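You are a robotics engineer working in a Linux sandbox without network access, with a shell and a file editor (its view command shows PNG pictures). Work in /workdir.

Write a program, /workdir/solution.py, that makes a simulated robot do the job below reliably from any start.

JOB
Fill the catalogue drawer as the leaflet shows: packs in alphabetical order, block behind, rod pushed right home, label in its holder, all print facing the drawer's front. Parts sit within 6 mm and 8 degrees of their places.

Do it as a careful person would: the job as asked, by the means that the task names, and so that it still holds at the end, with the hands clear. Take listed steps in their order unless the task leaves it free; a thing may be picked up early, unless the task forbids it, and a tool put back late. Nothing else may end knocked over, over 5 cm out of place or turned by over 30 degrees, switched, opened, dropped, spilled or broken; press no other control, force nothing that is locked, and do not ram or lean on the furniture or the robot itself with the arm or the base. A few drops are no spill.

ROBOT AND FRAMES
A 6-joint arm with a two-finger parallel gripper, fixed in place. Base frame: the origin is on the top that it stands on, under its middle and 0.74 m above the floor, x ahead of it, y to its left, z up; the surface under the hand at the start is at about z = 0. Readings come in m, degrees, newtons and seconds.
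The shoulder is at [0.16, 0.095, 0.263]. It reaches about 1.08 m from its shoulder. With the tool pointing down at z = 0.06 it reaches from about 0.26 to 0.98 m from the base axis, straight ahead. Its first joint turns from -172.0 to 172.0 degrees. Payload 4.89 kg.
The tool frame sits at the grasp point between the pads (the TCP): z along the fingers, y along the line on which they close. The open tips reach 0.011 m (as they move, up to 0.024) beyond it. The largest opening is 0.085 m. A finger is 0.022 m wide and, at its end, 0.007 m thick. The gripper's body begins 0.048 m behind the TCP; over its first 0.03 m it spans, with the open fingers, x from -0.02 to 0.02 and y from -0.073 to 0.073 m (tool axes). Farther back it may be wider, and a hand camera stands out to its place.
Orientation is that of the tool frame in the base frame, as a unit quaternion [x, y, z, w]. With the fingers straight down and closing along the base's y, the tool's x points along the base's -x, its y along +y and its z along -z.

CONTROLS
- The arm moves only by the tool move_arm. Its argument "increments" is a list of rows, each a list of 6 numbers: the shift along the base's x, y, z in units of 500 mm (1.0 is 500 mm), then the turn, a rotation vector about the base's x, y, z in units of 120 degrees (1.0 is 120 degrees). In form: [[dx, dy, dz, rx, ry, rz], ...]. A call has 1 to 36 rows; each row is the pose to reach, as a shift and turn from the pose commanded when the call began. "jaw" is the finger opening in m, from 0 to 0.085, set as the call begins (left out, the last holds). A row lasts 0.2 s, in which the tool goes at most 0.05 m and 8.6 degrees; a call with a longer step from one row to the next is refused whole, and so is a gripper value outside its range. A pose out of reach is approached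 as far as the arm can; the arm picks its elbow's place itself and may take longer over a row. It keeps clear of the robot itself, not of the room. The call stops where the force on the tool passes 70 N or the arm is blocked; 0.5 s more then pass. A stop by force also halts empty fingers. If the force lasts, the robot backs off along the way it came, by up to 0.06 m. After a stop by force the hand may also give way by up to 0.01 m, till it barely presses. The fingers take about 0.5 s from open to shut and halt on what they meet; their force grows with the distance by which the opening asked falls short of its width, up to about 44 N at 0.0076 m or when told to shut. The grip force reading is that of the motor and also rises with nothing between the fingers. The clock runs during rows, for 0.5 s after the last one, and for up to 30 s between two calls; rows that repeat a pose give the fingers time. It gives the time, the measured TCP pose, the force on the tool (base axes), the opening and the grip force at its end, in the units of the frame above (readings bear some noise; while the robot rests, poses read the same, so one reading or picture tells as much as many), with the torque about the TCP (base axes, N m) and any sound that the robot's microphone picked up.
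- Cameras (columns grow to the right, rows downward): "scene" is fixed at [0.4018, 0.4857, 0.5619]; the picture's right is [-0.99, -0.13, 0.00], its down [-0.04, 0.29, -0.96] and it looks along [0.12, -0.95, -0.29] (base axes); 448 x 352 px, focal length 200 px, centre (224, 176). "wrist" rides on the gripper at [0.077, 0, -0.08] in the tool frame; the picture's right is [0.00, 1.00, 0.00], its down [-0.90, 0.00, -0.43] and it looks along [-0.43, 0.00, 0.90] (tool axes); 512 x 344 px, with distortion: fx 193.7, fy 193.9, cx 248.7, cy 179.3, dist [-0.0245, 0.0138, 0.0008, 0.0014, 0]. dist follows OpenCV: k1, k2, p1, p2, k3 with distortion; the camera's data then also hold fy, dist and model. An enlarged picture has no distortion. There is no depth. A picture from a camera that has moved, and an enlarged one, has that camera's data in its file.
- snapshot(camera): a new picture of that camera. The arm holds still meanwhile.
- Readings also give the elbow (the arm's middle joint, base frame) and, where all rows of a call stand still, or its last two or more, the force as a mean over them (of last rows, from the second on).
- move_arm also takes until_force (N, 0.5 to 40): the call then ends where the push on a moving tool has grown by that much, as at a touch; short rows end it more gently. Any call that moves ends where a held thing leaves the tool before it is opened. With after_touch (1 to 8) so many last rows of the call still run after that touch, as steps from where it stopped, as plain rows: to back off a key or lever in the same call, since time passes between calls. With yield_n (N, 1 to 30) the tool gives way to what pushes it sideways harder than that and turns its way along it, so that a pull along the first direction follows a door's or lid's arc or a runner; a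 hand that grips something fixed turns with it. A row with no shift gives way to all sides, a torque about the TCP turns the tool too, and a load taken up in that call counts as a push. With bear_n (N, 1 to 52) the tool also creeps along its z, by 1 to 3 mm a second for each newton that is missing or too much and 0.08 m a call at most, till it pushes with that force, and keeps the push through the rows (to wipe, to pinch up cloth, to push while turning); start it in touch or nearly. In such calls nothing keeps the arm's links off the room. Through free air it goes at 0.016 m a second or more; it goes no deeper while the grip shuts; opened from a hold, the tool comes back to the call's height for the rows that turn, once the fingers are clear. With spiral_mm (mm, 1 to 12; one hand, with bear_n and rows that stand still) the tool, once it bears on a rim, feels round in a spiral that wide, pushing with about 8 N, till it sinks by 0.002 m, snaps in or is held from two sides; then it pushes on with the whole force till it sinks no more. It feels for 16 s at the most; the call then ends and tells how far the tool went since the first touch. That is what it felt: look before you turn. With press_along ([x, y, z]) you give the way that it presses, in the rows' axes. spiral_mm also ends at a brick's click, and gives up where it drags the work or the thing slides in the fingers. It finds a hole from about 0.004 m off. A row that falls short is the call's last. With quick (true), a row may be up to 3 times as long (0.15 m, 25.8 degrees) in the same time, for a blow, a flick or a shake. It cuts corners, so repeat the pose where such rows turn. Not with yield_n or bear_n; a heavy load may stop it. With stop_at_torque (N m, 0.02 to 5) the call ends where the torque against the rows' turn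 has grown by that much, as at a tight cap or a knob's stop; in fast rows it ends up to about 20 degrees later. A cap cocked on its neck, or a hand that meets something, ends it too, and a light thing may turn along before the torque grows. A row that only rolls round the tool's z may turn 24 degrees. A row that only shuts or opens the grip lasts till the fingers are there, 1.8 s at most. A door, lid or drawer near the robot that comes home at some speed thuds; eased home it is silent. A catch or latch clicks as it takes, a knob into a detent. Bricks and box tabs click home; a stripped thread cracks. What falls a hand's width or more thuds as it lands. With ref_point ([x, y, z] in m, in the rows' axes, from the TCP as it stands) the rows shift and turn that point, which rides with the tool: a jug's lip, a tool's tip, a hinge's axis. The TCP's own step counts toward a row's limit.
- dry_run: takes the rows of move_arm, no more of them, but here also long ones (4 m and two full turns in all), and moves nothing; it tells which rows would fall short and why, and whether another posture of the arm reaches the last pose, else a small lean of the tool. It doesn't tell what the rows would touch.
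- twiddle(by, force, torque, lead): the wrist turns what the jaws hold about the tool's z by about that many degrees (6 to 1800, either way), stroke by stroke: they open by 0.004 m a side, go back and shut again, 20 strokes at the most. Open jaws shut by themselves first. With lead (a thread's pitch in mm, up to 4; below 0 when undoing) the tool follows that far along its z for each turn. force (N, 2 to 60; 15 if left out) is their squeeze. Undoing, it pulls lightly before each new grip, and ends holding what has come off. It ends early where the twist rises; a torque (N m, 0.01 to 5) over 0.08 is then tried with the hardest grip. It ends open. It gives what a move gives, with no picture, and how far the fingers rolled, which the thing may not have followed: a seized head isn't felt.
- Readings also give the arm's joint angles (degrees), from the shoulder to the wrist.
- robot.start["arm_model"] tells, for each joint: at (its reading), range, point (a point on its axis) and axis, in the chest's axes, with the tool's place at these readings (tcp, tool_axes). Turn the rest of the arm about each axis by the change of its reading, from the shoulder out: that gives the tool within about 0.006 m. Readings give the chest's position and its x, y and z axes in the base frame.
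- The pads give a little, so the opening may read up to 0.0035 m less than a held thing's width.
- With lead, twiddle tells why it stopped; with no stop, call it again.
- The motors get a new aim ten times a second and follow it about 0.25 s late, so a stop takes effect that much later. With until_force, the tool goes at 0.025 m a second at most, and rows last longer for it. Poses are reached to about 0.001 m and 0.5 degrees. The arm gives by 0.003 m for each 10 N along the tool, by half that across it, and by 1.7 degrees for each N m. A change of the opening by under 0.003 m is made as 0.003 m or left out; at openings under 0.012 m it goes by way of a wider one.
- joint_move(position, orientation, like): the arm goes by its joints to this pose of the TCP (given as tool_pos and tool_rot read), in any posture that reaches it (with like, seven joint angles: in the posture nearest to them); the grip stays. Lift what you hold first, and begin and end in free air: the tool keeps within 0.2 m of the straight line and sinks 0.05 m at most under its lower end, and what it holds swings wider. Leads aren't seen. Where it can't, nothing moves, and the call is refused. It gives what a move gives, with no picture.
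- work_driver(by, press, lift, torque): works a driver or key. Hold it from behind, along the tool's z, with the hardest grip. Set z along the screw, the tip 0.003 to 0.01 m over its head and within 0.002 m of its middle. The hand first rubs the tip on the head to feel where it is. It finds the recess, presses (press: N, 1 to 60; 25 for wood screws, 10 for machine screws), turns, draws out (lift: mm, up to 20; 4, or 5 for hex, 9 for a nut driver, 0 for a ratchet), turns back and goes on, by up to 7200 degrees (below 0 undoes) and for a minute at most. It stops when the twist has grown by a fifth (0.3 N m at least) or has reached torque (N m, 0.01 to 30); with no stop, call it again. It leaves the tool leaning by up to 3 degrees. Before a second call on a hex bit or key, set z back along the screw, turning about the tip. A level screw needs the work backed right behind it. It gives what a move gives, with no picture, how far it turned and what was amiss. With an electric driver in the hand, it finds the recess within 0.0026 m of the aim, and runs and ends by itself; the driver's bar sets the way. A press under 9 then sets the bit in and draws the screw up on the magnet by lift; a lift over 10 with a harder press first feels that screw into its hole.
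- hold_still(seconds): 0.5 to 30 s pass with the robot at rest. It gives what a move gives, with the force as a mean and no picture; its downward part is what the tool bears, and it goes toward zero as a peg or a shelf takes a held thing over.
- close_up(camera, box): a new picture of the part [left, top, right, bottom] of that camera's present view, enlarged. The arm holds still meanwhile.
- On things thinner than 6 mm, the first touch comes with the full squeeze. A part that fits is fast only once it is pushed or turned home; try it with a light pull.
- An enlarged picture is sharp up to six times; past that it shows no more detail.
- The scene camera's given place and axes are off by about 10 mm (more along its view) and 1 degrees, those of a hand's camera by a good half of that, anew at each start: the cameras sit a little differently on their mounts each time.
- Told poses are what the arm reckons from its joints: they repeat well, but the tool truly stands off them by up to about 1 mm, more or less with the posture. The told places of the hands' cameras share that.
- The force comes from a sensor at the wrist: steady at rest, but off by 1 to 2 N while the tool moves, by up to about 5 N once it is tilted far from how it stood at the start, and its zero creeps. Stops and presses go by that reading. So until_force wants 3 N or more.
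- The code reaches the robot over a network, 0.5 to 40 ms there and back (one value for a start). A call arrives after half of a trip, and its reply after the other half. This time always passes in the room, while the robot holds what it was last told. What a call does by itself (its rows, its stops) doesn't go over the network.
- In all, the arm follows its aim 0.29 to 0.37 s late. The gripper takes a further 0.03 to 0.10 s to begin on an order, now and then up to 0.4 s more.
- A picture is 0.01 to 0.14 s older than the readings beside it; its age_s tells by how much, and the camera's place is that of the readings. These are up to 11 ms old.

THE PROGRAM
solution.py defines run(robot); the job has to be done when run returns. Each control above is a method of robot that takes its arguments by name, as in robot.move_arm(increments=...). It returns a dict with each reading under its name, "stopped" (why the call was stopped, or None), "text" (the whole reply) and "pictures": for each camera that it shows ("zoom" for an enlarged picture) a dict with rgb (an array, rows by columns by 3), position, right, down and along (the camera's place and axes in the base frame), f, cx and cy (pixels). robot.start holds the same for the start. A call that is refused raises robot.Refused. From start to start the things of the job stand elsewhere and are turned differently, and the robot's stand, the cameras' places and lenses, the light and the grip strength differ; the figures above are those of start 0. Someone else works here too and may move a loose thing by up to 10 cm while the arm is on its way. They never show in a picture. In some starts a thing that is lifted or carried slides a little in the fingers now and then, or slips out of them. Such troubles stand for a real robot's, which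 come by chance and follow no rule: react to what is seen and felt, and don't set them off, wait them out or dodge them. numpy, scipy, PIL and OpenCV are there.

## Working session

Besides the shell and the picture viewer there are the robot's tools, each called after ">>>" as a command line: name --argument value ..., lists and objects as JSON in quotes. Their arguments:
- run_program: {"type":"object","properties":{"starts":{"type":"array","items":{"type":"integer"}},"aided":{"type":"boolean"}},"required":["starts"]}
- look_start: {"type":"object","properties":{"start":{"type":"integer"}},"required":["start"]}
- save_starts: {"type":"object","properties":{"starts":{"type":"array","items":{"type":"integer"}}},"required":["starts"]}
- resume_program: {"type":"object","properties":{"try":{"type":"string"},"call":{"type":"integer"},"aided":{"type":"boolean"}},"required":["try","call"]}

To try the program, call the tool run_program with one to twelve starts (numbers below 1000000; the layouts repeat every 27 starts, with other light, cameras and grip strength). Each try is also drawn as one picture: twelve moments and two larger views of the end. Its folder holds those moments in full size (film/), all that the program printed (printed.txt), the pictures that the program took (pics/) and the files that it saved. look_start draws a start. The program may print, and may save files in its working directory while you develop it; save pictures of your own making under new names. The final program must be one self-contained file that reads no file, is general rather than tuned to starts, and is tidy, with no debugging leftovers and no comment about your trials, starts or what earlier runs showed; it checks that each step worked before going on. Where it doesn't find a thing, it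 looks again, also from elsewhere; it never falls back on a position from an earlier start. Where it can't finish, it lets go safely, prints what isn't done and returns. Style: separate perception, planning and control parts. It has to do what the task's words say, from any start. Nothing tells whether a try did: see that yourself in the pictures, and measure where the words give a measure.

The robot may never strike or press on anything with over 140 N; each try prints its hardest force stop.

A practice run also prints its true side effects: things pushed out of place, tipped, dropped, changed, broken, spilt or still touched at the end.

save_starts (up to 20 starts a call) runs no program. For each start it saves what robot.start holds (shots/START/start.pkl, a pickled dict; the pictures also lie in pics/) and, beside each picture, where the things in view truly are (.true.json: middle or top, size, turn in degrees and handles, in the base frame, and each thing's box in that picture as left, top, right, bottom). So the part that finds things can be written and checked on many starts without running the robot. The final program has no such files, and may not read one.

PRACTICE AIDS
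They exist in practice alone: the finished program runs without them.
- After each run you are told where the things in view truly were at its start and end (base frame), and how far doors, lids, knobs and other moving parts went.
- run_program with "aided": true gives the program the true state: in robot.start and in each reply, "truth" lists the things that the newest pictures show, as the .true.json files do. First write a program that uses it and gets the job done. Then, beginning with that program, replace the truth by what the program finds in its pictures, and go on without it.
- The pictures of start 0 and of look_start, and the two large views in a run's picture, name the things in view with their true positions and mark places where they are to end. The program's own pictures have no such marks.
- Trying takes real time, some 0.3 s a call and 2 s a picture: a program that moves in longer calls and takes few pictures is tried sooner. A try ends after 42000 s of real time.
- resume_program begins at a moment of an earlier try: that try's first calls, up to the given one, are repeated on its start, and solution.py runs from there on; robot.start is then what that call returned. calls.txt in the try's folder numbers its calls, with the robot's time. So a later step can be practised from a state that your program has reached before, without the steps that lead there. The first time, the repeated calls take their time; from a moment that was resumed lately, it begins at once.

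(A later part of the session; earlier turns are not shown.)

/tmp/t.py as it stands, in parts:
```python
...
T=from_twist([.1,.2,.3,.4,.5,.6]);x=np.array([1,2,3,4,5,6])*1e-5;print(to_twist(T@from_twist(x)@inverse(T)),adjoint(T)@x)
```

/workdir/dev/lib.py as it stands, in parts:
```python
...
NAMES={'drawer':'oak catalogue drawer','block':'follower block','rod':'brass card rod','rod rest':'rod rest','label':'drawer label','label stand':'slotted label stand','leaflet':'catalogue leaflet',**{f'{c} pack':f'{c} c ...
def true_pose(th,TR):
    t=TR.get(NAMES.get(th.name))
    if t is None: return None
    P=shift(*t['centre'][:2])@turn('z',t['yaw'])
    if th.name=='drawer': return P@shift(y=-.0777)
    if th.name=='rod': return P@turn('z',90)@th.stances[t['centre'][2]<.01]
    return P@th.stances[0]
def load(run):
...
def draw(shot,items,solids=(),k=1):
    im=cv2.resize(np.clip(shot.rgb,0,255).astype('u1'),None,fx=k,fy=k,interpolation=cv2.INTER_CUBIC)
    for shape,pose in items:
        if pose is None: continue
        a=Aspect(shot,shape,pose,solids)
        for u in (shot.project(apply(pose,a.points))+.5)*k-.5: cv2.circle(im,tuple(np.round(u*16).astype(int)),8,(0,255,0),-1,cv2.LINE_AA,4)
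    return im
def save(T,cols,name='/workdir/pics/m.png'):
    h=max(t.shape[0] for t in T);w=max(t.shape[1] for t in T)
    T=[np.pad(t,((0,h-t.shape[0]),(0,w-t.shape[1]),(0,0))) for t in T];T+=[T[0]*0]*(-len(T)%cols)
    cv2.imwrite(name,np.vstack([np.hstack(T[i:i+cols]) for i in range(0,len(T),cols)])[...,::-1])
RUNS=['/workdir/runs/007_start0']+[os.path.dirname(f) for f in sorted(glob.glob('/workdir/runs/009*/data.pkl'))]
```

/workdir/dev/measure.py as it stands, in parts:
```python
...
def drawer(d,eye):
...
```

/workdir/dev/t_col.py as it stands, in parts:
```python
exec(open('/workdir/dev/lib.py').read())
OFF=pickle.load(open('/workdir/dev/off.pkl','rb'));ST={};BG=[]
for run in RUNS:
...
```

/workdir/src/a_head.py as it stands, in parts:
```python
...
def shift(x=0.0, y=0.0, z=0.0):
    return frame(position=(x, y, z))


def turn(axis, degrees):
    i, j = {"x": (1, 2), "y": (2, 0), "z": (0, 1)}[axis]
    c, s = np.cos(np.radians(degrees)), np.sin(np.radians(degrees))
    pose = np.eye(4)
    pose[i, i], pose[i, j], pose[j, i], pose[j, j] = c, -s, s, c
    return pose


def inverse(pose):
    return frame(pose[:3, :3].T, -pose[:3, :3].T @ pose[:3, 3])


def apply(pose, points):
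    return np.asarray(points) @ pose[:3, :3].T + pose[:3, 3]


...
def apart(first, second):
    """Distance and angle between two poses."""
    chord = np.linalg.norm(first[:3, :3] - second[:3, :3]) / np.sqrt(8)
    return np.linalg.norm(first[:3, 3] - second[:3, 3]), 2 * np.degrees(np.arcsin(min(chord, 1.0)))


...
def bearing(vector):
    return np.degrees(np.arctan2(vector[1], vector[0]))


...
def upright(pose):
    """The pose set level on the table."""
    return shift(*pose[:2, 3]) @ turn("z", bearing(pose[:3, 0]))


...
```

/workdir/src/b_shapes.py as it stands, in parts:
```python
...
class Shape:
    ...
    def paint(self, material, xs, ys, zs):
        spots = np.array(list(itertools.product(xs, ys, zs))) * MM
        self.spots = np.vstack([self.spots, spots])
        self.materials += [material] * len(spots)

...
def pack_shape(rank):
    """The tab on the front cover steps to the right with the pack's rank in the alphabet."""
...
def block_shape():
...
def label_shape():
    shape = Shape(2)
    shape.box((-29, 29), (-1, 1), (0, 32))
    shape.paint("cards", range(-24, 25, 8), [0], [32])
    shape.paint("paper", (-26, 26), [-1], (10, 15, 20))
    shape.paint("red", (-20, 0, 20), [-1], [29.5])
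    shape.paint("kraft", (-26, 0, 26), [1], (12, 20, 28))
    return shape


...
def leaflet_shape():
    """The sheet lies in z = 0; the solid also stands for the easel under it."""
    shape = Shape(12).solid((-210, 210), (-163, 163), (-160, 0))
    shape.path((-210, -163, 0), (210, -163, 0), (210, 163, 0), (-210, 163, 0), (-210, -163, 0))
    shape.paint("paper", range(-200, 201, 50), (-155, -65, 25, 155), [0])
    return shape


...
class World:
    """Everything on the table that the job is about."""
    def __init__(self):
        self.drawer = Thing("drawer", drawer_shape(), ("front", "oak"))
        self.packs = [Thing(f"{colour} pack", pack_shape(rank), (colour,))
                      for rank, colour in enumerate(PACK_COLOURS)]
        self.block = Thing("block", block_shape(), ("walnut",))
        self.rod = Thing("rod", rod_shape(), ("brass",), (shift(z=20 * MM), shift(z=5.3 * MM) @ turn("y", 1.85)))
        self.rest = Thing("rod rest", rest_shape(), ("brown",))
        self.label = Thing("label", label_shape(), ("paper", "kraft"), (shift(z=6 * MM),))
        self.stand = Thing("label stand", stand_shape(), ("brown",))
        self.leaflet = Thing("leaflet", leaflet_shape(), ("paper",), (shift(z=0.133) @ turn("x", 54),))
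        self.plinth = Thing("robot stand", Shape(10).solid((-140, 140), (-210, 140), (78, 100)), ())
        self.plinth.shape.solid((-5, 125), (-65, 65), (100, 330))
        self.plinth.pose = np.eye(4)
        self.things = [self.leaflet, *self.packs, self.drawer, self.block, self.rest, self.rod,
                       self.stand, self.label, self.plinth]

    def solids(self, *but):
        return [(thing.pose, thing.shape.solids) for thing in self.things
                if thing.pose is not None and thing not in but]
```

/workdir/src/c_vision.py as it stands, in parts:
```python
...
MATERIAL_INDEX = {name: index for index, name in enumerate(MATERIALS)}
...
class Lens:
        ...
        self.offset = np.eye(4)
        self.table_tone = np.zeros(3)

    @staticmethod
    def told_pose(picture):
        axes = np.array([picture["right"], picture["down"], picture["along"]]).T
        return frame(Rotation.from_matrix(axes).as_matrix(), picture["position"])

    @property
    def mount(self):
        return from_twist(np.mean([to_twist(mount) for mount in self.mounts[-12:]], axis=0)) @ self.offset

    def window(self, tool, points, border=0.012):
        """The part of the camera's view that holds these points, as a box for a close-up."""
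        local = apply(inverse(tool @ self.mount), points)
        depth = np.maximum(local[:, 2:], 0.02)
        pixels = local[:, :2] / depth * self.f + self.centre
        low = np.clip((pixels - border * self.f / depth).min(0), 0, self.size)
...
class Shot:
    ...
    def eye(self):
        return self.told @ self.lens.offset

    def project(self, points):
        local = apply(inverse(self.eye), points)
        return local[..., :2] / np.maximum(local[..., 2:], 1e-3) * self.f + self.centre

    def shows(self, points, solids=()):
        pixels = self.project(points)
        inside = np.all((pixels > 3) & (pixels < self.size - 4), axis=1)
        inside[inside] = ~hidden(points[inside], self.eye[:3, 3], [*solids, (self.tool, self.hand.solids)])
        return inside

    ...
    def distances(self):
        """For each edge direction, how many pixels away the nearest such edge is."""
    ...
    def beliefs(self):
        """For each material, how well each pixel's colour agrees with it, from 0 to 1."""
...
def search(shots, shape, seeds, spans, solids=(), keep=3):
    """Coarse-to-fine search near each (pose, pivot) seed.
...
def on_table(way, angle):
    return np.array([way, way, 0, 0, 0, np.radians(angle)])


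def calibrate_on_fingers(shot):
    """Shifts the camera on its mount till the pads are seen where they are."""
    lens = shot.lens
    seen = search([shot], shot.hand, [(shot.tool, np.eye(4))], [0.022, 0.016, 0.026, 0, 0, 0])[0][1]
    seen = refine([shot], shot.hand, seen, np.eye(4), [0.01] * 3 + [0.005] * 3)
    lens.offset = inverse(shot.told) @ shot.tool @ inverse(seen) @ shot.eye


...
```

```bash
cd /workdir && python - <<'E'
s=open('src/c_vision.py').read()
s=s.replace('#MAT#\n','''    "table": ((-0.10, 0.00, 0.00), (0.30, 0.025, 0.04)),
    "grey": ((-0.40, -0.12, 0.22), (0.70, 0.035, 0.05)),
    "red": ((-0.55, 0.62, 0.06), (0.35, 0.14, 0.06)),
    "yellow": ((-0.15, 0.05, -0.68), (0.40, 0.04, 0.17)),
    "green": ((-0.35, -0.55, -0.23), (0.25, 0.12, 0.06)),
    "blue": ((-0.85, -0.37, 0.54), (0.40, 0.10, 0.11)),
    "purple": ((-0.38, 0.23, 0.66), (0.35, 0.07, 0.14)),
    "cards": ((0.27, -0.07, 0.06), (0.22, 0.02, 0.03)),
    "paper": ((0.28, -0.09, 0.13), (0.22, 0.025, 0.04)),
    "walnut": ((-0.95, 0.16, 0.03), (0.30, 0.08, 0.06)),
    "brass": ((-0.65, 0.18, -0.60), (0.55, 0.10, 0.25)),
    "front": ((-0.45, 0.25, -0.27), (0.22, 0.04, 0.07)),
    "oak": ((-0.12, 0.09, -0.10), (0.28, 0.03, 0.04)),
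    "brown": ((-0.87, 0.18, -0.12), (0.33, 0.045, 0.075)),
    "kraft": ((-0.5, 0.0, 0), (0.6, 0.09, 0.14)),
''')
open('src/c_vision.py','w').write(s)
E
cat > dev/t_lab.py <<'E'
exec(open('/workdir/dev/lib.py').read())
OFF=pickle.load(open('/workdir/dev/off.pkl','rb'));T=[]
for run in RUNS:
    lens,S,TR=load(run);W=World();lens.offset=OFF[run]
    P=true_pose(W.label,TR)
    for s in S:
        if s.tag=='zoom drawer label':
            e=apply(inverse(P),s.eye[:3,3]);im=draw(s,[])[:,80:-80].copy();cv2.putText(im,run[-7:]+str((e*1000).round()),(4,14),0,.45,(255,255,255));T.append(im)
save(T,4)
E
python dev/t_lab.py
```

```text
(no output)
```

View /workdir/pics/m.png

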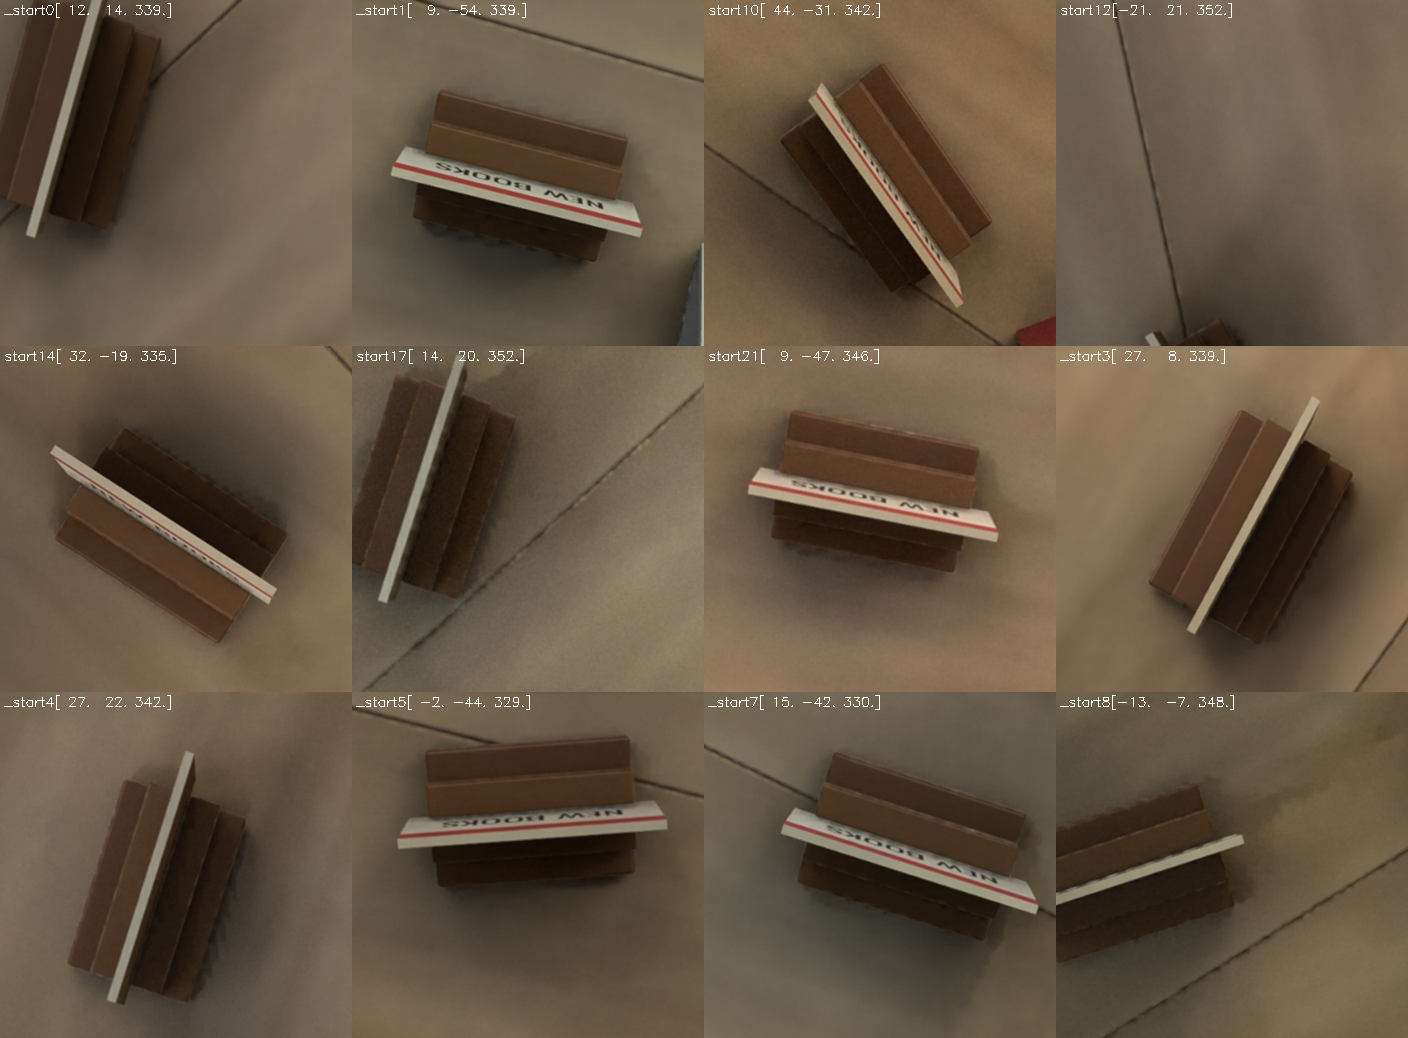

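```bash
cd /workdir && python - <<'E'
s=open('src/c_vision.py').read()
s=s.replace('''    "kraft": ((-0.5, 0.0, 0), (0.6, 0.09, 0.14)),\n''','')
s+='''

def colour_peaks(shots, thing, solids, count):
    """Places on the table where the shots show the thing's colours together."""
    cell, corner, cells = 0.005, np.array([-0.3, -1.15]), (300, 460)
    height = apply(thing.stances[0], thing.shape.middle)[2]
    plane = np.array([[cell, 0, corner[0]], [0, cell, corner[1]], [0, 0, height], [0, 0, 1]])
    places = np.dstack(np.meshgrid(*map(np.arange, cells))) * cell + corner
    sums = np.zeros((len(thing.marks) + 1, *cells[::-1]), np.float32)
    for shot in shots:
        free = np.ones(shot.size[::-1], np.float32)
        for pose, boxes in [*solids, (shot.tool, shot.hand.solids)]:
            for box in boxes:
                corners = apply(pose, list(itertools.product(*box.T)))
                corners[:, 2] = corners[:, 2].clip(0)
                if apply(inverse(shot.eye), corners)[:, 2].min() > 0.01:
                    cv2.fillConvexPoly(free, cv2.convexHull(np.int32(shot.project(corners).round())), 0)
        free = cv2.erode(free, np.ones((3, 3)))
        camera = np.array([[shot.f, 0, shot.centre[0]], [0, shot.f, shot.centre[1]], [0, 0, 1]])
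        local = apply(inverse(shot.eye), np.dstack([places, np.full(cells[::-1], height)]))
        nearness = (local[..., 2] > 0) * (0.5 / np.linalg.norm(local, axis=2)) ** 4
        layers = [free] + [free * shot.beliefs[MATERIAL_INDEX[mark]] ** 2 for mark in thing.marks]
        for total, layer in zip(sums, layers):
            total += nearness * cv2.warpPerspective(cv2.blur(layer, (3, 3)), camera @ inverse(shot.eye)[:3] @ plane,
                                                    cells, flags=cv2.WARP_INVERSE_MAP | cv2.INTER_LINEAR)
    seen, *votes = [cv2.GaussianBlur(total, (0, 0), 0.018 / cell) for total in sums]
    score = np.prod(votes / (seen + 0.05), axis=0) ** (1 / len(votes))
    score = cv2.GaussianBlur(score, (0, 0), thing.shape.radius / 3 / cell)
    score *= np.linalg.norm(places, axis=2) < 1.2
    peaks = []
    for _ in range(count):
        peaks.append(np.r_[places.reshape(-1, 2)[score.argmax()], height])
        score[np.linalg.norm(places - peaks[-1][:2], axis=2) < max(0.05, 0.5 * thing.shape.radius)] = -1
    return peaks


def best_shots(shots, place, solids, count=3):
    """The nearest shots that have this place in view."""
    near = place + 0.03 * np.vstack([np.eye(3), -np.eye(3)[:2]])
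    showing = [shot for shot in shots if shot.shows(near, solids).sum() >= 2]
    return sorted(showing, key=lambda shot: np.linalg.norm(shot.eye[:3, 3] - place))[:count]


def find(shots, thing, solids, stances, count=5):
    """The best (agreement, pose) of a thing that may rest anywhere on the table."""
    found = [(0.0, None)]
    for peak in colour_peaks(shots, thing, solids, count):
        showing = best_shots(shots, peak, solids)
        seeds = []
        for stance, heading in itertools.product(stances, range(0, 360, 30)):
            pivot = inverse(stance) @ shift(*apply(stance, thing.shape.middle)[:2])
            seeds.append((shift(*peak[:2]) @ turn("z", heading) @ inverse(pivot), pivot))
        if showing:
            spans = on_table(0.012 + 0.4 * thing.shape.radius, 15)
            found.append(search(showing, thing.shape, seeds, spans, solids, keep=4)[0][:2])
    print(thing.name, [round(f[0], 2) for f in found[1:]])
    return max(found, key=lambda entry: entry[0])
'''
open('src/c_vision.py','w').write(s)
s=open('src/b_shapes.py').read()
s=s.replace('''    shape.paint("kraft", (-26, 0, 26), [1], (12, 20, 28))\n''','')
s=s.replace('("paper", "kraft")','("paper", "brown")').replace('block_shape(), ("walnut",)','block_shape(), ("walnut", "brass")').replace('leaflet_shape(), ("paper",)','leaflet_shape(), ("paper", "walnut")')
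open('src/b_shapes.py','w').write(s)
E
cat > dev/t_find.py <<'E'
exec(open('/workdir/dev/lib.py').read())
import sys
np.set_printoptions(legacy='1.25')
for run in RUNS[int(sys.argv[1])::int(sys.argv[2])]:
    lens,S,TR=load(run);W=World();print(run[-8:])
    calibrate_on_fingers([s for s in S if s.tag=='fingers'][0]);sw=[s for s in S if s.tag in('sweep','start')]
    for th in W.things[:-1]:
        t0=time.time();sc,th.pose=find(sw,th,W.solids(th),th.stances);P=true_pose(th,TR)
        d,a=apart(P,th.pose)
        if d>.01 or a>5:print('     BAD',round(d*1000),round(a),round(time.time()-t0,1))
E
time python dev/t_find.py 0 4
```

```text
7_start0
leaflet [0.32, 0.44, 0.18, 0.34, 0.31]
     BAD 227 175 1.5
red pack [0.15, 0.58, 0.16, 0.59, 0.19]
yellow pack [0.55, 0.55, 0.55, 0.33, 0.36]
green pack [0.55, 0.55, 0.55, 0.55, 0.55]
blue pack [0.53, 0.52, 0.43, 0.53, 0.27]
purple pack [0.55, 0.56, 0.23, 0.57, 0.27]
drawer [0.47, 0.46, 0.46, 0.34, 0.19]
block [0.45, 0.47, 0.42, 0.16, 0.14]
     BAD 2 180 1.5
rod rest [0.41, 0.45, 0.15, 0.29, 0.25]
rod [0.39, 0.1, 0.38, 0.14, 0.39]
     BAD 50 0 2.7
label stand [0.43, 0.19, 0.18, 0.16, 0.19]
     BAD 1 177 1.0
label [0.2, 0.28, 0.28, 0.32]
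     BAD 342 35 1.1
_start14
leaflet [0.44, 0.37, 0.37, 0.34, 0.49]
     BAD 300 175 1.8
red pack [0.55, 0.53, 0.49, 0.09, 0.55]
yellow pack [0.19, 0.18, 0.21, 0.16, 0.18]
     BAD 1825 159 0.7
green pack [0.64, 0.65, 0.57, 0.64, 0.56]
blue pack [0.33, 0.21, 0.34]
     BAD 552 161 0.4
purple pack [0.59, 0.58, 0.35, 0.58, 0.5]
drawer [0.53, 0.47, 0.29, 0.52, 0.51]
block [0.17, 0.57, 0.2, 0.16, 0.15]
rod rest [0.29, 0.34, 0.32, 0.27, 0.33]
     BAD 949 40 1.2
rod [0.4, 0.4, 0.61, 0.41, 0.39]
     BAD 1124 149 1.2
label stand [0.17, 0.38, 0.33, 0.41, 0.18]
     BAD 966 77 0.9
label [0.28, 0.15, 0.3, 0.32, 0.18]
     BAD 560 173 1.2
9_start4
leaflet [0.26, 0.43, 0.5, 0.41, 0.16]
     BAD 239 172 1.6
red pack [0.55, 0.56, 0.53, 0.11, 0.56]
yellow pack [0.18, 0.23, 0.13, 0.23, 0.28]
     BAD 1729 149 1.0
green pack [0.54, 0.54, 0.33, 0.52, 0.27]
blue pack [0.34, 0.43, 0.08]
     BAD 665 83 0.4
purple pack [0.5, 0.5, 0.3, 0.52, 0.51]
drawer [0.49, 0.49, 0.49, 0.48, 0.2]
block [0.51, 0.16, 0.23, 0.22, 0.21]
     BAD 1 179 1.3
rod rest [0.35, 0.32, 0.29, 0.35, 0.23]
     BAD 881 15 0.6
rod [0.35, 0.4, 0.36, 0.36, 0.36]
     BAD 1038 109 1.7
label stand [0.34, 0.28, 0.34, 0.14, 0.31]
     BAD 858 167 0.6
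label [0.24, 0.44, 0.27, 0.2, 0.35]
     BAD 841 66 1.1
real	0m53.882s
user	0m54.239s
sys	0m0.364s
```

```bash
cd /workdir && cat > dev/t_v.py <<'E'
exec(open('/workdir/dev/lib.py').read())
lens,S,TR=load(RUNS[8]);W=World()
calibrate_on_fingers([s for s in S if s.tag=='fingers'][0]);sw=[s for s in S if s.tag in('sweep','start')]
for th in W.things[:-1]: th.pose=true_pose(th,TR)
C=np.array([(200,180,140),(100,100,100),(255,0,0),(255,255,0),(0,200,0),(0,0,255),(160,0,200),(200,255,255),(255,255,255),(60,0,30),(255,160,0),(200,80,0),(255,150,200),(90,60,0)],'u1')
T=[]
for s in sw[1:4]:
    T+=[draw(s,[(t.shape,t.pose) for t in W.things[:-1]]),C[s.beliefs.argmax(0)],np.repeat(np.uint8(s.distances.min(0)==0)[...,None]*255,3,2)]
save(T,3)
E
python dev/t_v.py
```

```text
(no output)
```

View /workdir/pics/m.png

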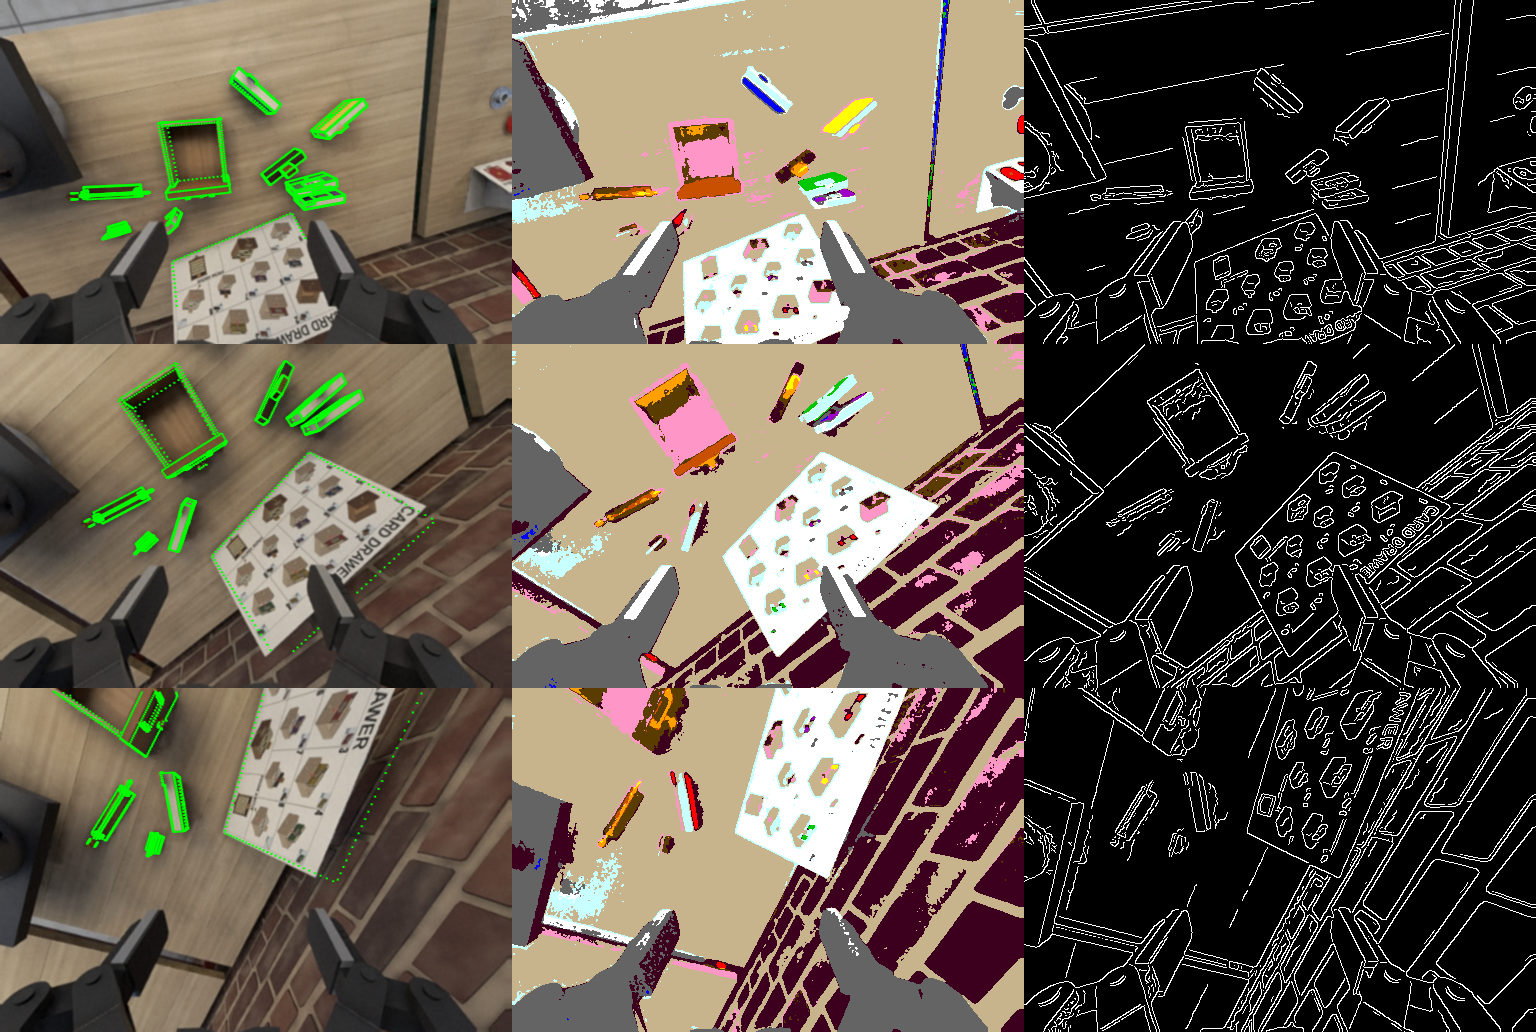

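```bash
cd /workdir && ls shots/3 shots/3/pics && cat >> dev/lib.py <<'E'
def layout(k):
    TR={}
    for f in glob.glob(f'/workdir/shots/{k}/pics/*.true.json'):
        j=json.load(open(f))
        for t in (j if isinstance(j,list) else j['things']): TR[t['name']]=t
    return TR
E
cat > /tmp/a.py <<'E'
exec(open('/workdir/dev/lib.py').read())
for k in range(27):
    TR=layout(k);W=World()
    for th in W.things[:-1]: th.pose=true_pose(th,TR)
    L=inverse(upright(W.leaflet.pose));P=np.array([apply(L,t.middle) for t in W.things[1:-1] if t.pose is not None])
    st=pickle.load(open(f'/workdir/shots/{k}/start.pkl','rb'))
    print(k,len(P),P.min(0)[:2],P.max(0)[:2],'drawer',apply(L,W.drawer.middle)[:2],round(bearing((L@W.drawer.pose)[:3,0])),'base',L[:2,3],round(bearing(L[:3,0])),'maxd %.2f'%np.linalg.norm(P-apply(L,W.drawer.middle),axis=1).max(),'hand',apply(L,st['tool_pos'])[:2],[n for n in TR if n not in NAMES.values()])
E
python /tmp/a.py
```

```text
shots/3:
pics
start.pkl

shots/3/pics:
000_scene.json
000_scene.png
000_scene.true.json
000_wrist.json
000_wrist.png
000_wrist.true.json
0 10 [-0.37 -0.49] [ 0.43 -0.15] drawer [ 0.04 -0.24] 92 base [ 0.61 -0.54] -176 maxd 0.41 hand [ 0.08 -0.3 ] []Traceback (most recent call last):
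  File "/tmp/a.py", line 5, in <module>
    L=inverse(upright(W.leaflet.pose));P=np.array([apply(L,t.middle) for t in W.things[1:-1] if t.pose is not None])
              ~~~~~~~^^^^^^^^^^^^^^^^
  File "<string>", line 93, in upright
TypeError: 'NoneType' object is not subscriptable
```

```bash
cd /workdir && sed -i 's/^    L=inverse/    if W.leaflet.pose is None or W.drawer.pose is None: print(k,list(TR));continue\n    L=inverse/' /tmp/a.py && python /tmp/a.py; ls shots/1/pics; head -20 dev/layouts.py
```

```text
0 10 [-0.37 -0.49] [ 0.43 -0.15] drawer [ 0.04 -0.24] 92 base [ 0.61 -0.54] -176 maxd 0.41 hand [ 0.08 -0.3 ] []
1 ['oak catalogue drawer', 'red card pack', 'yellow card pack', 'green card pack', 'blue card pack', 'purple card pack', 'follower block', 'brass card rod']
2 ['oak catalogue drawer', 'red card pack', 'yellow card pack', 'green card pack', 'blue card pack', 'purple card pack', 'follower block', 'brass card rod', 'drawer label', 'rod rest']
3 ['oak catalogue drawer', 'red card pack', 'yellow card pack', 'green card pack', 'blue card pack', 'purple card pack', 'follower block', 'brass card rod', 'drawer label']
4 ['oak catalogue drawer', 'red card pack', 'yellow card pack', 'green card pack', 'blue card pack', 'purple card pack', 'follower block', 'brass card rod', 'drawer label']
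5 ['oak catalogue drawer', 'red card pack', 'yellow card pack', 'green card pack', 'blue card pack', 'purple card pack', 'follower block', 'brass card rod', 'drawer label', 'rod rest']
6 ['oak catalogue drawer', 'red card pack', 'yellow card pack', 'green card pack', 'blue card pack', 'purple card pack', 'follower block', 'brass card rod', 'drawer label']
7 10 [-0.45 -0.45] [ 0.3  -0.15] drawer [ 0.03 -0.26] 159 base [ 0.47 -0.61] 90 maxd 0.50 hand [ 0.16 -0.06] []
8 ['oak catalogue drawer', 'red card pack', 'yellow card pack', 'green card pack', 'blue card pack', 'purple card pack', 'follower block', 'brass card rod', 'drawer label']
9 ['oak catalogue drawer', 'red card pack', 'yellow card pack', 'green card pack', 'blue card pack', 'purple card pack', 'follower block', 'brass card rod', 'drawer label', 'rod rest', 'slotted label stand']
10 ['oak catalogue drawer', 'red card pack', 'yellow card pack', 'green card pack', 'blue card pack', 'purple card pack', 'follower block', 'brass card rod', 'drawer label']
11 11 [-0.31 -0.52] [ 0.51 -0.17] drawer [ 0.12 -0.35] 79 base [ 0.59 -0.57] 94 maxd 0.43 hand [ 0.18 -0.3 ] []
12 ['oak catalogue drawer', 'red card pack', 'yellow card pack', 'green card pack', 'blue card pack', 'purple card pack', 'follower block', 'brass card rod', 'drawer label']
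13 ['oak catalogue drawer', 'red card pack', 'yellow card pack', 'green card pack', 'blue card pack', 'purple card pack', 'follower block', 'brass card rod', 'drawer label', 'rod rest']
14 8 [-0.43 -0.46] [ 0.28 -0.17] drawer [-0.02 -0.24] -165 base [ 0.23 -0.56] 94 maxd 0.46 hand [-0.25 -0.27] []
15 ['oak catalogue drawer', 'red card pack', 'yellow card pack', 'green card pack', 'blue card pack', 'purple card pack', 'follower block', 'brass card rod', 'drawer label', 'rod rest']
16 11 [-0.25 -0.53] [ 0.46 -0.21] drawer [ 0.1 -0.3] 67 base [ 0.6  -0.56] 95 maxd 0.39 hand [ 0.24 -0.27] []
17 11 [-0.35 -0.42] [ 0.37 -0.17] drawer [ 0.01 -0.36] -34 base [ 0.52 -0.61] 177 maxd 0.37 hand [ 0.24 -0.15] []
18 ['oak catalogue drawer', 'red card pack', 'yellow card pack', 'green card pack', 'blue card pack', 'purple card pack', 'follower block', 'brass card rod', 'drawer label', 'rod rest']
19 10 [-0.5  -0.51] [ 0.25 -0.08] drawer [-0.13 -0.35] 149 base [ 0.4  -0.62] 174 maxd 0.42 hand [-0.08 -0.21] []
20 11 [-0.47 -0.55] [ 0.32 -0.15] drawer [ 0.01 -0.28] 47 base [ 0.51 -0.58] -176 maxd 0.48 hand [ 0.06 -0.26] []
21 ['oak catalogue drawer', 'red card pack', 'yellow card pack', 'green card pack', 'blue card pack', 'purple card pack', 'follower block', 'brass card rod', 'drawer label']
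22 10 [-0.44 -0.46] [ 0.42 -0.1 ] drawer [ 0.   -0.35] 78 base [ 0.53 -0.61] 179 maxd 0.46 hand [-0.04 -0.34] []
23 9 [-0.32 -0.44] [ 0.52 -0.1 ] drawer [ 0.09 -0.3 ] 85 base [ 0.35 -0.56] 93 maxd 0.43 hand [-0.14 -0.34] []
24 9 [-0.42 -0.49] [ 0.37 -0.11] drawer [ 0.02 -0.33] -147 base [ 0.53 -0.51] 95 maxd 0.44 hand [ 0.02 -0.13] []
25 11 [-0.45 -0.51] [ 0.27 -0.11] drawer [-0.03 -0.26] -30 base [ 0.44 -0.56] 93 maxd 0.49 hand [ 0.   -0.15] []
26 11 [-0.38 -0.5 ] [ 0.46 -0.19] drawer [ 0.05 -0.33] -100 base [ 0.56 -0.64] 177 maxd 0.43 hand [ 0.34 -0.16] []
000_scene.json
000_scene.png
000_scene.true.json
000_wrist.json
000_wrist.png
000_wrist.true.json
import json,pickle,numpy as np,cv2
from PIL import Image
tiles=[]
col={'red':(220,0,0),'yellow':(200,180,0),'green':(0,160,0),'blue':(0,0,255),'purple':(150,0,200),'follower':(90,50,20),'oak':(200,140,70),'brass':(255,140,0),'drawer':(0,200,200),'catalogue':(150,150,150),'rod':(120,0,0)}
for s in range(27):
    d=pickle.load(open(f'shots/{s}/start.pkl','rb'))
    T={}
    for c in('scene','wrist'):
        for t in json.load(open(f'shots/{s}/pics/000_{c}.true.json'))['things']: T[t['name']]=t
    print(s,d['tool_pos'],d['tool_rot'],d['chest position'],np.round(d['pictures']['scene']['position'],2),d['pictures']['scene']['f'],d['pictures']['wrist']['f'],d['pictures']['scene']['rgb'].shape,d['pictures']['wrist']['rgb'].shape)
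    im=np.full((420,400,3),255,np.uint8)
    P=lambda x,y:(int(200-y*250),int(330-x*250))
    cv2.circle(im,P(0,0),20,(0,0,0),1);cv2.circle(im,P(0,0),245,(200,200,200),1);cv2.circle(im,P(0,0),65,(200,200,200),1)
    cv2.circle(im,P(*d['tool_pos'][:2]),3,(0,0,0),-1)
    cv2.circle(im,P(*d['pictures']['scene']['position'][:2]),5,(0,0,255),1)
    for n,t in T.items():
        print('    ',n,t['centre'],t['size'],t['yaw'],t['tilt'],round(np.hypot(*t['centre'][:2]),2))
        a=np.radians(t['yaw']);R=np.array([[np.cos(a),-np.sin(a)],[np.sin(a),np.cos(a)]])
        pts=[P(*(np.array(t['centre'][:2])+R@(np.array(t['size'][:2])*k/2))) for k in np.array([[1,1],[1,-1],[-1,-1],[-1,1]])]
        c=col.get(n.split()[0],(0,0,0))
```

```bash
cd /workdir && python - <<'E'
s=open('src/c_vision.py').read()
s=s[:s.index('def colour_peaks')]
s+='''def colour_peaks(shots, thing, world, count):
    """Places on the table where several shots show the thing's colours together."""
    cell, corner, cells = 0.01, np.array([-0.3, -1.15]), (150, 230)
    height = apply(thing.stances[0], thing.shape.middle)[2]
    plane = np.array([[cell, 0, corner[0]], [0, cell, corner[1]], [0, 0, height], [0, 0, 1]])
    places = np.dstack([*np.meshgrid(*map(np.arange, cells)), np.ones(cells[::-1])]) @ plane[:3].T
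    votes = voters = 0
    for shot in shots:
        free = shot.mask(world.solids(thing))
        layers = np.dstack([free] + [free * shot.beliefs[MATERIAL_INDEX[mark]] ** 2 for mark in thing.marks])
        camera = np.array([[shot.f, 0, shot.centre[0]], [0, shot.f, shot.centre[1]], [0, 0, 1]])
        layers = cv2.warpPerspective(cv2.blur(layers, (5, 5)), camera @ inverse(shot.eye)[:3] @ plane, cells,
                                     flags=cv2.WARP_INVERSE_MAP | cv2.INTER_LINEAR)
        layers = cv2.GaussianBlur(layers, (0, 0), (0.01 + thing.shape.radius / 6) / cell)
        local = apply(inverse(shot.eye), places)
        say = layers[..., 0] * (local[..., 2] > 0) * (0.55 / np.linalg.norm(local, axis=2)) ** 3
        votes += say * np.prod(layers[..., 1:] / (layers[..., :1] + 0.05), axis=2) ** (0.5 / len(thing.marks))
        voters += say
    score = votes / (voters + 0.3) * world.in_work_area(places)
    peaks = []
    for _ in range(count):
        peaks.append(places.reshape(-1, 3)[score.argmax()])
        score[np.linalg.norm(places - peaks[-1], axis=2) < 0.03 + 0.4 * thing.shape.radius] = -1
    return peaks


def best_shots(shots, place, solids, count=3):
    """The nearest shots that have this place in view."""
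    near = place + 0.03 * np.vstack([np.eye(3), -np.eye(3)[:2]])
    showing = [shot for shot in shots if shot.shows(near, solids).sum() >= 2]
    return sorted(showing, key=lambda shot: np.linalg.norm(shot.eye[:3, 3] - place))[:count]


def find(shots, thing, world, stances, count=5):
    """Likely (agreement, pose, pivot) of a thing that may rest anywhere on the table, best first."""
    found, solids = [], world.solids(thing)
    for peak in colour_peaks(shots, thing, world, count):
        showing = best_shots(shots, peak, solids)
        seeds = []
        for stance, heading in itertools.product(stances, range(0, 360, 30)):
            pivot = inverse(stance) @ shift(*apply(stance, thing.shape.middle)[:2])
            seeds.append((shift(*peak[:2]) @ turn("z", heading) @ inverse(pivot), pivot))
        if showing:
            found += search(showing, thing.shape, seeds, on_table(0.012 + 0.4 * thing.shape.radius, 15), solids, 4)
    distinct = []
    for entry in sorted(found, key=lambda entry: -entry[0]):
        if all(np.linalg.norm(apply(entry[1] - other[1], thing.shape.middle)) > 0.03 for other in distinct):
            distinct.append(entry)
    return distinct
'''
s=s.replace('''    @property
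    def distances(self):''','''    def mask(self, solids):
        """1 where the picture shows neither the hand nor one of the boxes."""
        free = np.ones(self.size[::-1], np.float32)
        for pose, boxes in [*solids, (self.tool, self.hand.solids)]:
            for box in boxes:
                corners = apply(pose, list(itertools.product(*box.T)))
                corners[:, 2] = corners[:, 2].clip(0)
                if apply(inverse(self.eye), corners)[:, 2].min() > 0.01:
                    cv2.fillConvexPoly(free, cv2.convexHull(np.int32(self.project(corners).round())), 0)
        return cv2.erode(free, np.ones((3, 3)))

    @property
    def distances(self):''')
open('src/c_vision.py','w').write(s)
s=open('src/b_shapes.py').read()
s=s.replace('pack_shape(rank), (colour,))','pack_shape(rank), (colour, colour, "cards"))').replace('[self.leaflet, *self.packs, self.drawer, self.block','[self.drawer, self.leaflet, *self.packs, self.block')
s=s.replace('(210, 163, 0), (-210, 163, 0)','(210, 134, 0), (-210, 134, 0)').replace('(-155, -65, 25, 155)','(-155, -75, 0, 80, 127)').replace('leaflet_shape(), ("paper", "walnut")','leaflet_shape(), ("paper", "paper", "walnut")')
s+='''
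    def in_work_area(self, places):
        """Within the arm's reach, round the drawer, and not behind the leaflet."""
        inside = np.linalg.norm(places[..., :2], axis=-1) < 1.2
        if self.drawer.pose is not None:
            inside &= np.linalg.norm(places - self.drawer.middle, axis=-1) < 0.75
        if self.leaflet.pose is not None:
            inside &= apply(inverse(upright(self.leaflet.pose)), places)[..., 1] < 0.06
        return inside
'''
open('src/b_shapes.py','w').write(s)
E
cat > dev/t_find.py <<'E'
exec(open('/workdir/dev/lib.py').read())
import sys
for run in RUNS[int(sys.argv[1])::int(sys.argv[2])]:
    lens,S,TR=load(run);W=World();o=run[-8:];t0=time.time()
    calibrate_on_fingers([s for s in S if s.tag=='fingers'][0]);sw=[s for s in S if s.tag in('sweep','start')]
    for th in W.things[:-1]:
        F=find(sw,th,W,th.stances);P=true_pose(th,TR);th.pose=F[0][1]
        if P is None: o+=' |%s none'%th.name;continue
        def ok(p):
            d,a=apart(P,p)
            if th.name in('block','rod rest','label stand','label'):a=min(a,180-a)
            return d<.012 and a<7
        o+=' |'+th.name[:2]+th.name[-1]+' '+','.join('%d'%(f[0]*100)+'*'*int(ok(f[1])) for f in F[:2 if ok(F[0][1]) else 4])
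        if not ok(F[0][1]): o+=' BAD(%d,%d)'%(apart(P,th.pose)[0]*1000,apart(P,th.pose)[1]);th.pose=P
    print(o,round(time.time()-t0),flush=True)
E
export OMP_NUM_THREADS=1 OPENBLAS_NUM_THREADS=1; time (python dev/t_find.py 0 2 & python dev/t_find.py 1 2; wait)
```

```text
9_start1 |drr 51*,15 |let 65,62*,30,25 BAD(266,179) |rek 58*,9 |yek 50*,24 |grk 61*,27 |blk 52*,38 |puk 55*,19 |blk 57*,27 |rot 44*,21 |rod 59,45,32,18 BAD(40,0) |lad 41*,25 |lal 23,22,21,15 BAD(427,90) 17
7_start0 |drr 47*,19 |let 56*,44 |rek 58*,15 |yek 55*,34 |grk 55*,11 |blk 52*,25 |puk 56*,18 |blk 47*,16 |rot 46*,23 |rod 38,21,21,18 BAD(27,0) |lad 44*,18 |lal 35,22,20,17 BAD(463,156) 21
_start12 |drr 52*,19 |let 62,55,45*,36 BAD(125,179) |rek 57*,31 |yek 57*,30 |grk 60*,19 |blk 63*,11 |puk 62*,15 |blk 52*,19 |rot 40*,14 |rod 53*,38 |lad 32,32*,28,27 BAD(358,76) |lal 31,30,25,19 BAD(285,70) 20
_start10 |drr 46*,12 |let 67*,29 |rek 37*,11 |yek 51*,26 |grk 57*,20 |blk 53*,12 |puk 63*,8 |blk 49*,26 |rot 39*,19 |rod 42,23,21,20 BAD(25,1) |lad 34*,21 |lal 20,20,18,17 BAD(499,19) 18
_start17 |drr 48*,17 |let 46*,37 |rek 49*,32 |yek 47*,34 |grk 52* |blk 46*,32 |puk 52*,39 |blk 48*,20 |rot 39*,22 |rod 45*,21 |lad 33*,21 |lal 28,26,25,25 BAD(345,63) 17
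_start14 |drr 53*,18 |let 67,48*,26,22 BAD(156,179) |rek 54*,41 |yek 58*,14 |grk 64*,22 |blk 49*,17 |puk 59*,26 |blk 58*,29 |rot 35*,19 |rod 33,23,22,20 BAD(26,176) |lad 42,41*,29,25 BAD(627,11) |lal 28,23,20,20 BAD(324,83) 21
9_start3 |drr 52*,16 |let 59*,23 |rek 56*,13 |yek 48*,10 |grk 68* |blk 55*,15 |puk 60*,10 |blk 55*,26 |rot 41*,22 |rod 42,41,31,23 BAD(22,179) |lad 41*,37 |lal 26,22,22,19 BAD(371,82) 18
_start21 |drr 47*,6 |let 44*,37 |rek 52*,14 |yek 45*,15 |grk 59*,16 |blk 53*,11 |puk 43*,15 |blk 46*,22 |rot 47*,20 |rod 48*,35 |lad 37*,37 |lal 32,27,24,19 BAD(281,87) 17
9_start5 |drr 56*,19 |let 55,51,50*,34 BAD(148,179) |rek 58*,27 |yek 54*,38 |grk 56*,17 |blk 62*,13 |puk 59*,34 |blk 50*,27 |rot 40*,24 |rod 57,32,31,20 BAD(40,1) |lad 37*,15 |lal 23,21,16,7 BAD(472,82) 19
9_start4 |drr 48*,13 |let 55,54,50*,27 BAD(224,179) |rek 56*,38 |yek 64*,39 |grk 56*,24 |blk 65*,9 |puk 53*,26 |blk 51*,22 |rot 45*,24 |rod 35,35,34,34 BAD(975,100) |lad 29*,15 |lal 30,26,26,15 BAD(332,89) 20
9_start8 |drr 51*,17 |let 62*,24 |rek 56*,13 |yek 39*,36 |grk 65* |blk 48*,12 |puk 59*,17 |blk 44*,23 |rot 37*,19 |rod 45,38,37,21 BAD(28,180) |lad 36*,28 |lal 35,30,22,17 BAD(304,104) 19
9_start7 |drr 54*,26 |let 61*,38 |rek 56*,11 |yek 61*,9 |grk 64*,19 |blk 57*,14 |puk 63*,10 |blk 49*,24 |rot 43,42*,28,10 BAD(295,10) |rod 52,40,17,14 BAD(988,97) |lad 40,39*,13,13 BAD(192,164) |lal 25,23,21,17 BAD(434,97) 17<string>:704: RuntimeWarning: invalid value encountered in power

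real	1m54.447s
user	3m45.230s
sys	0m0.654s
```

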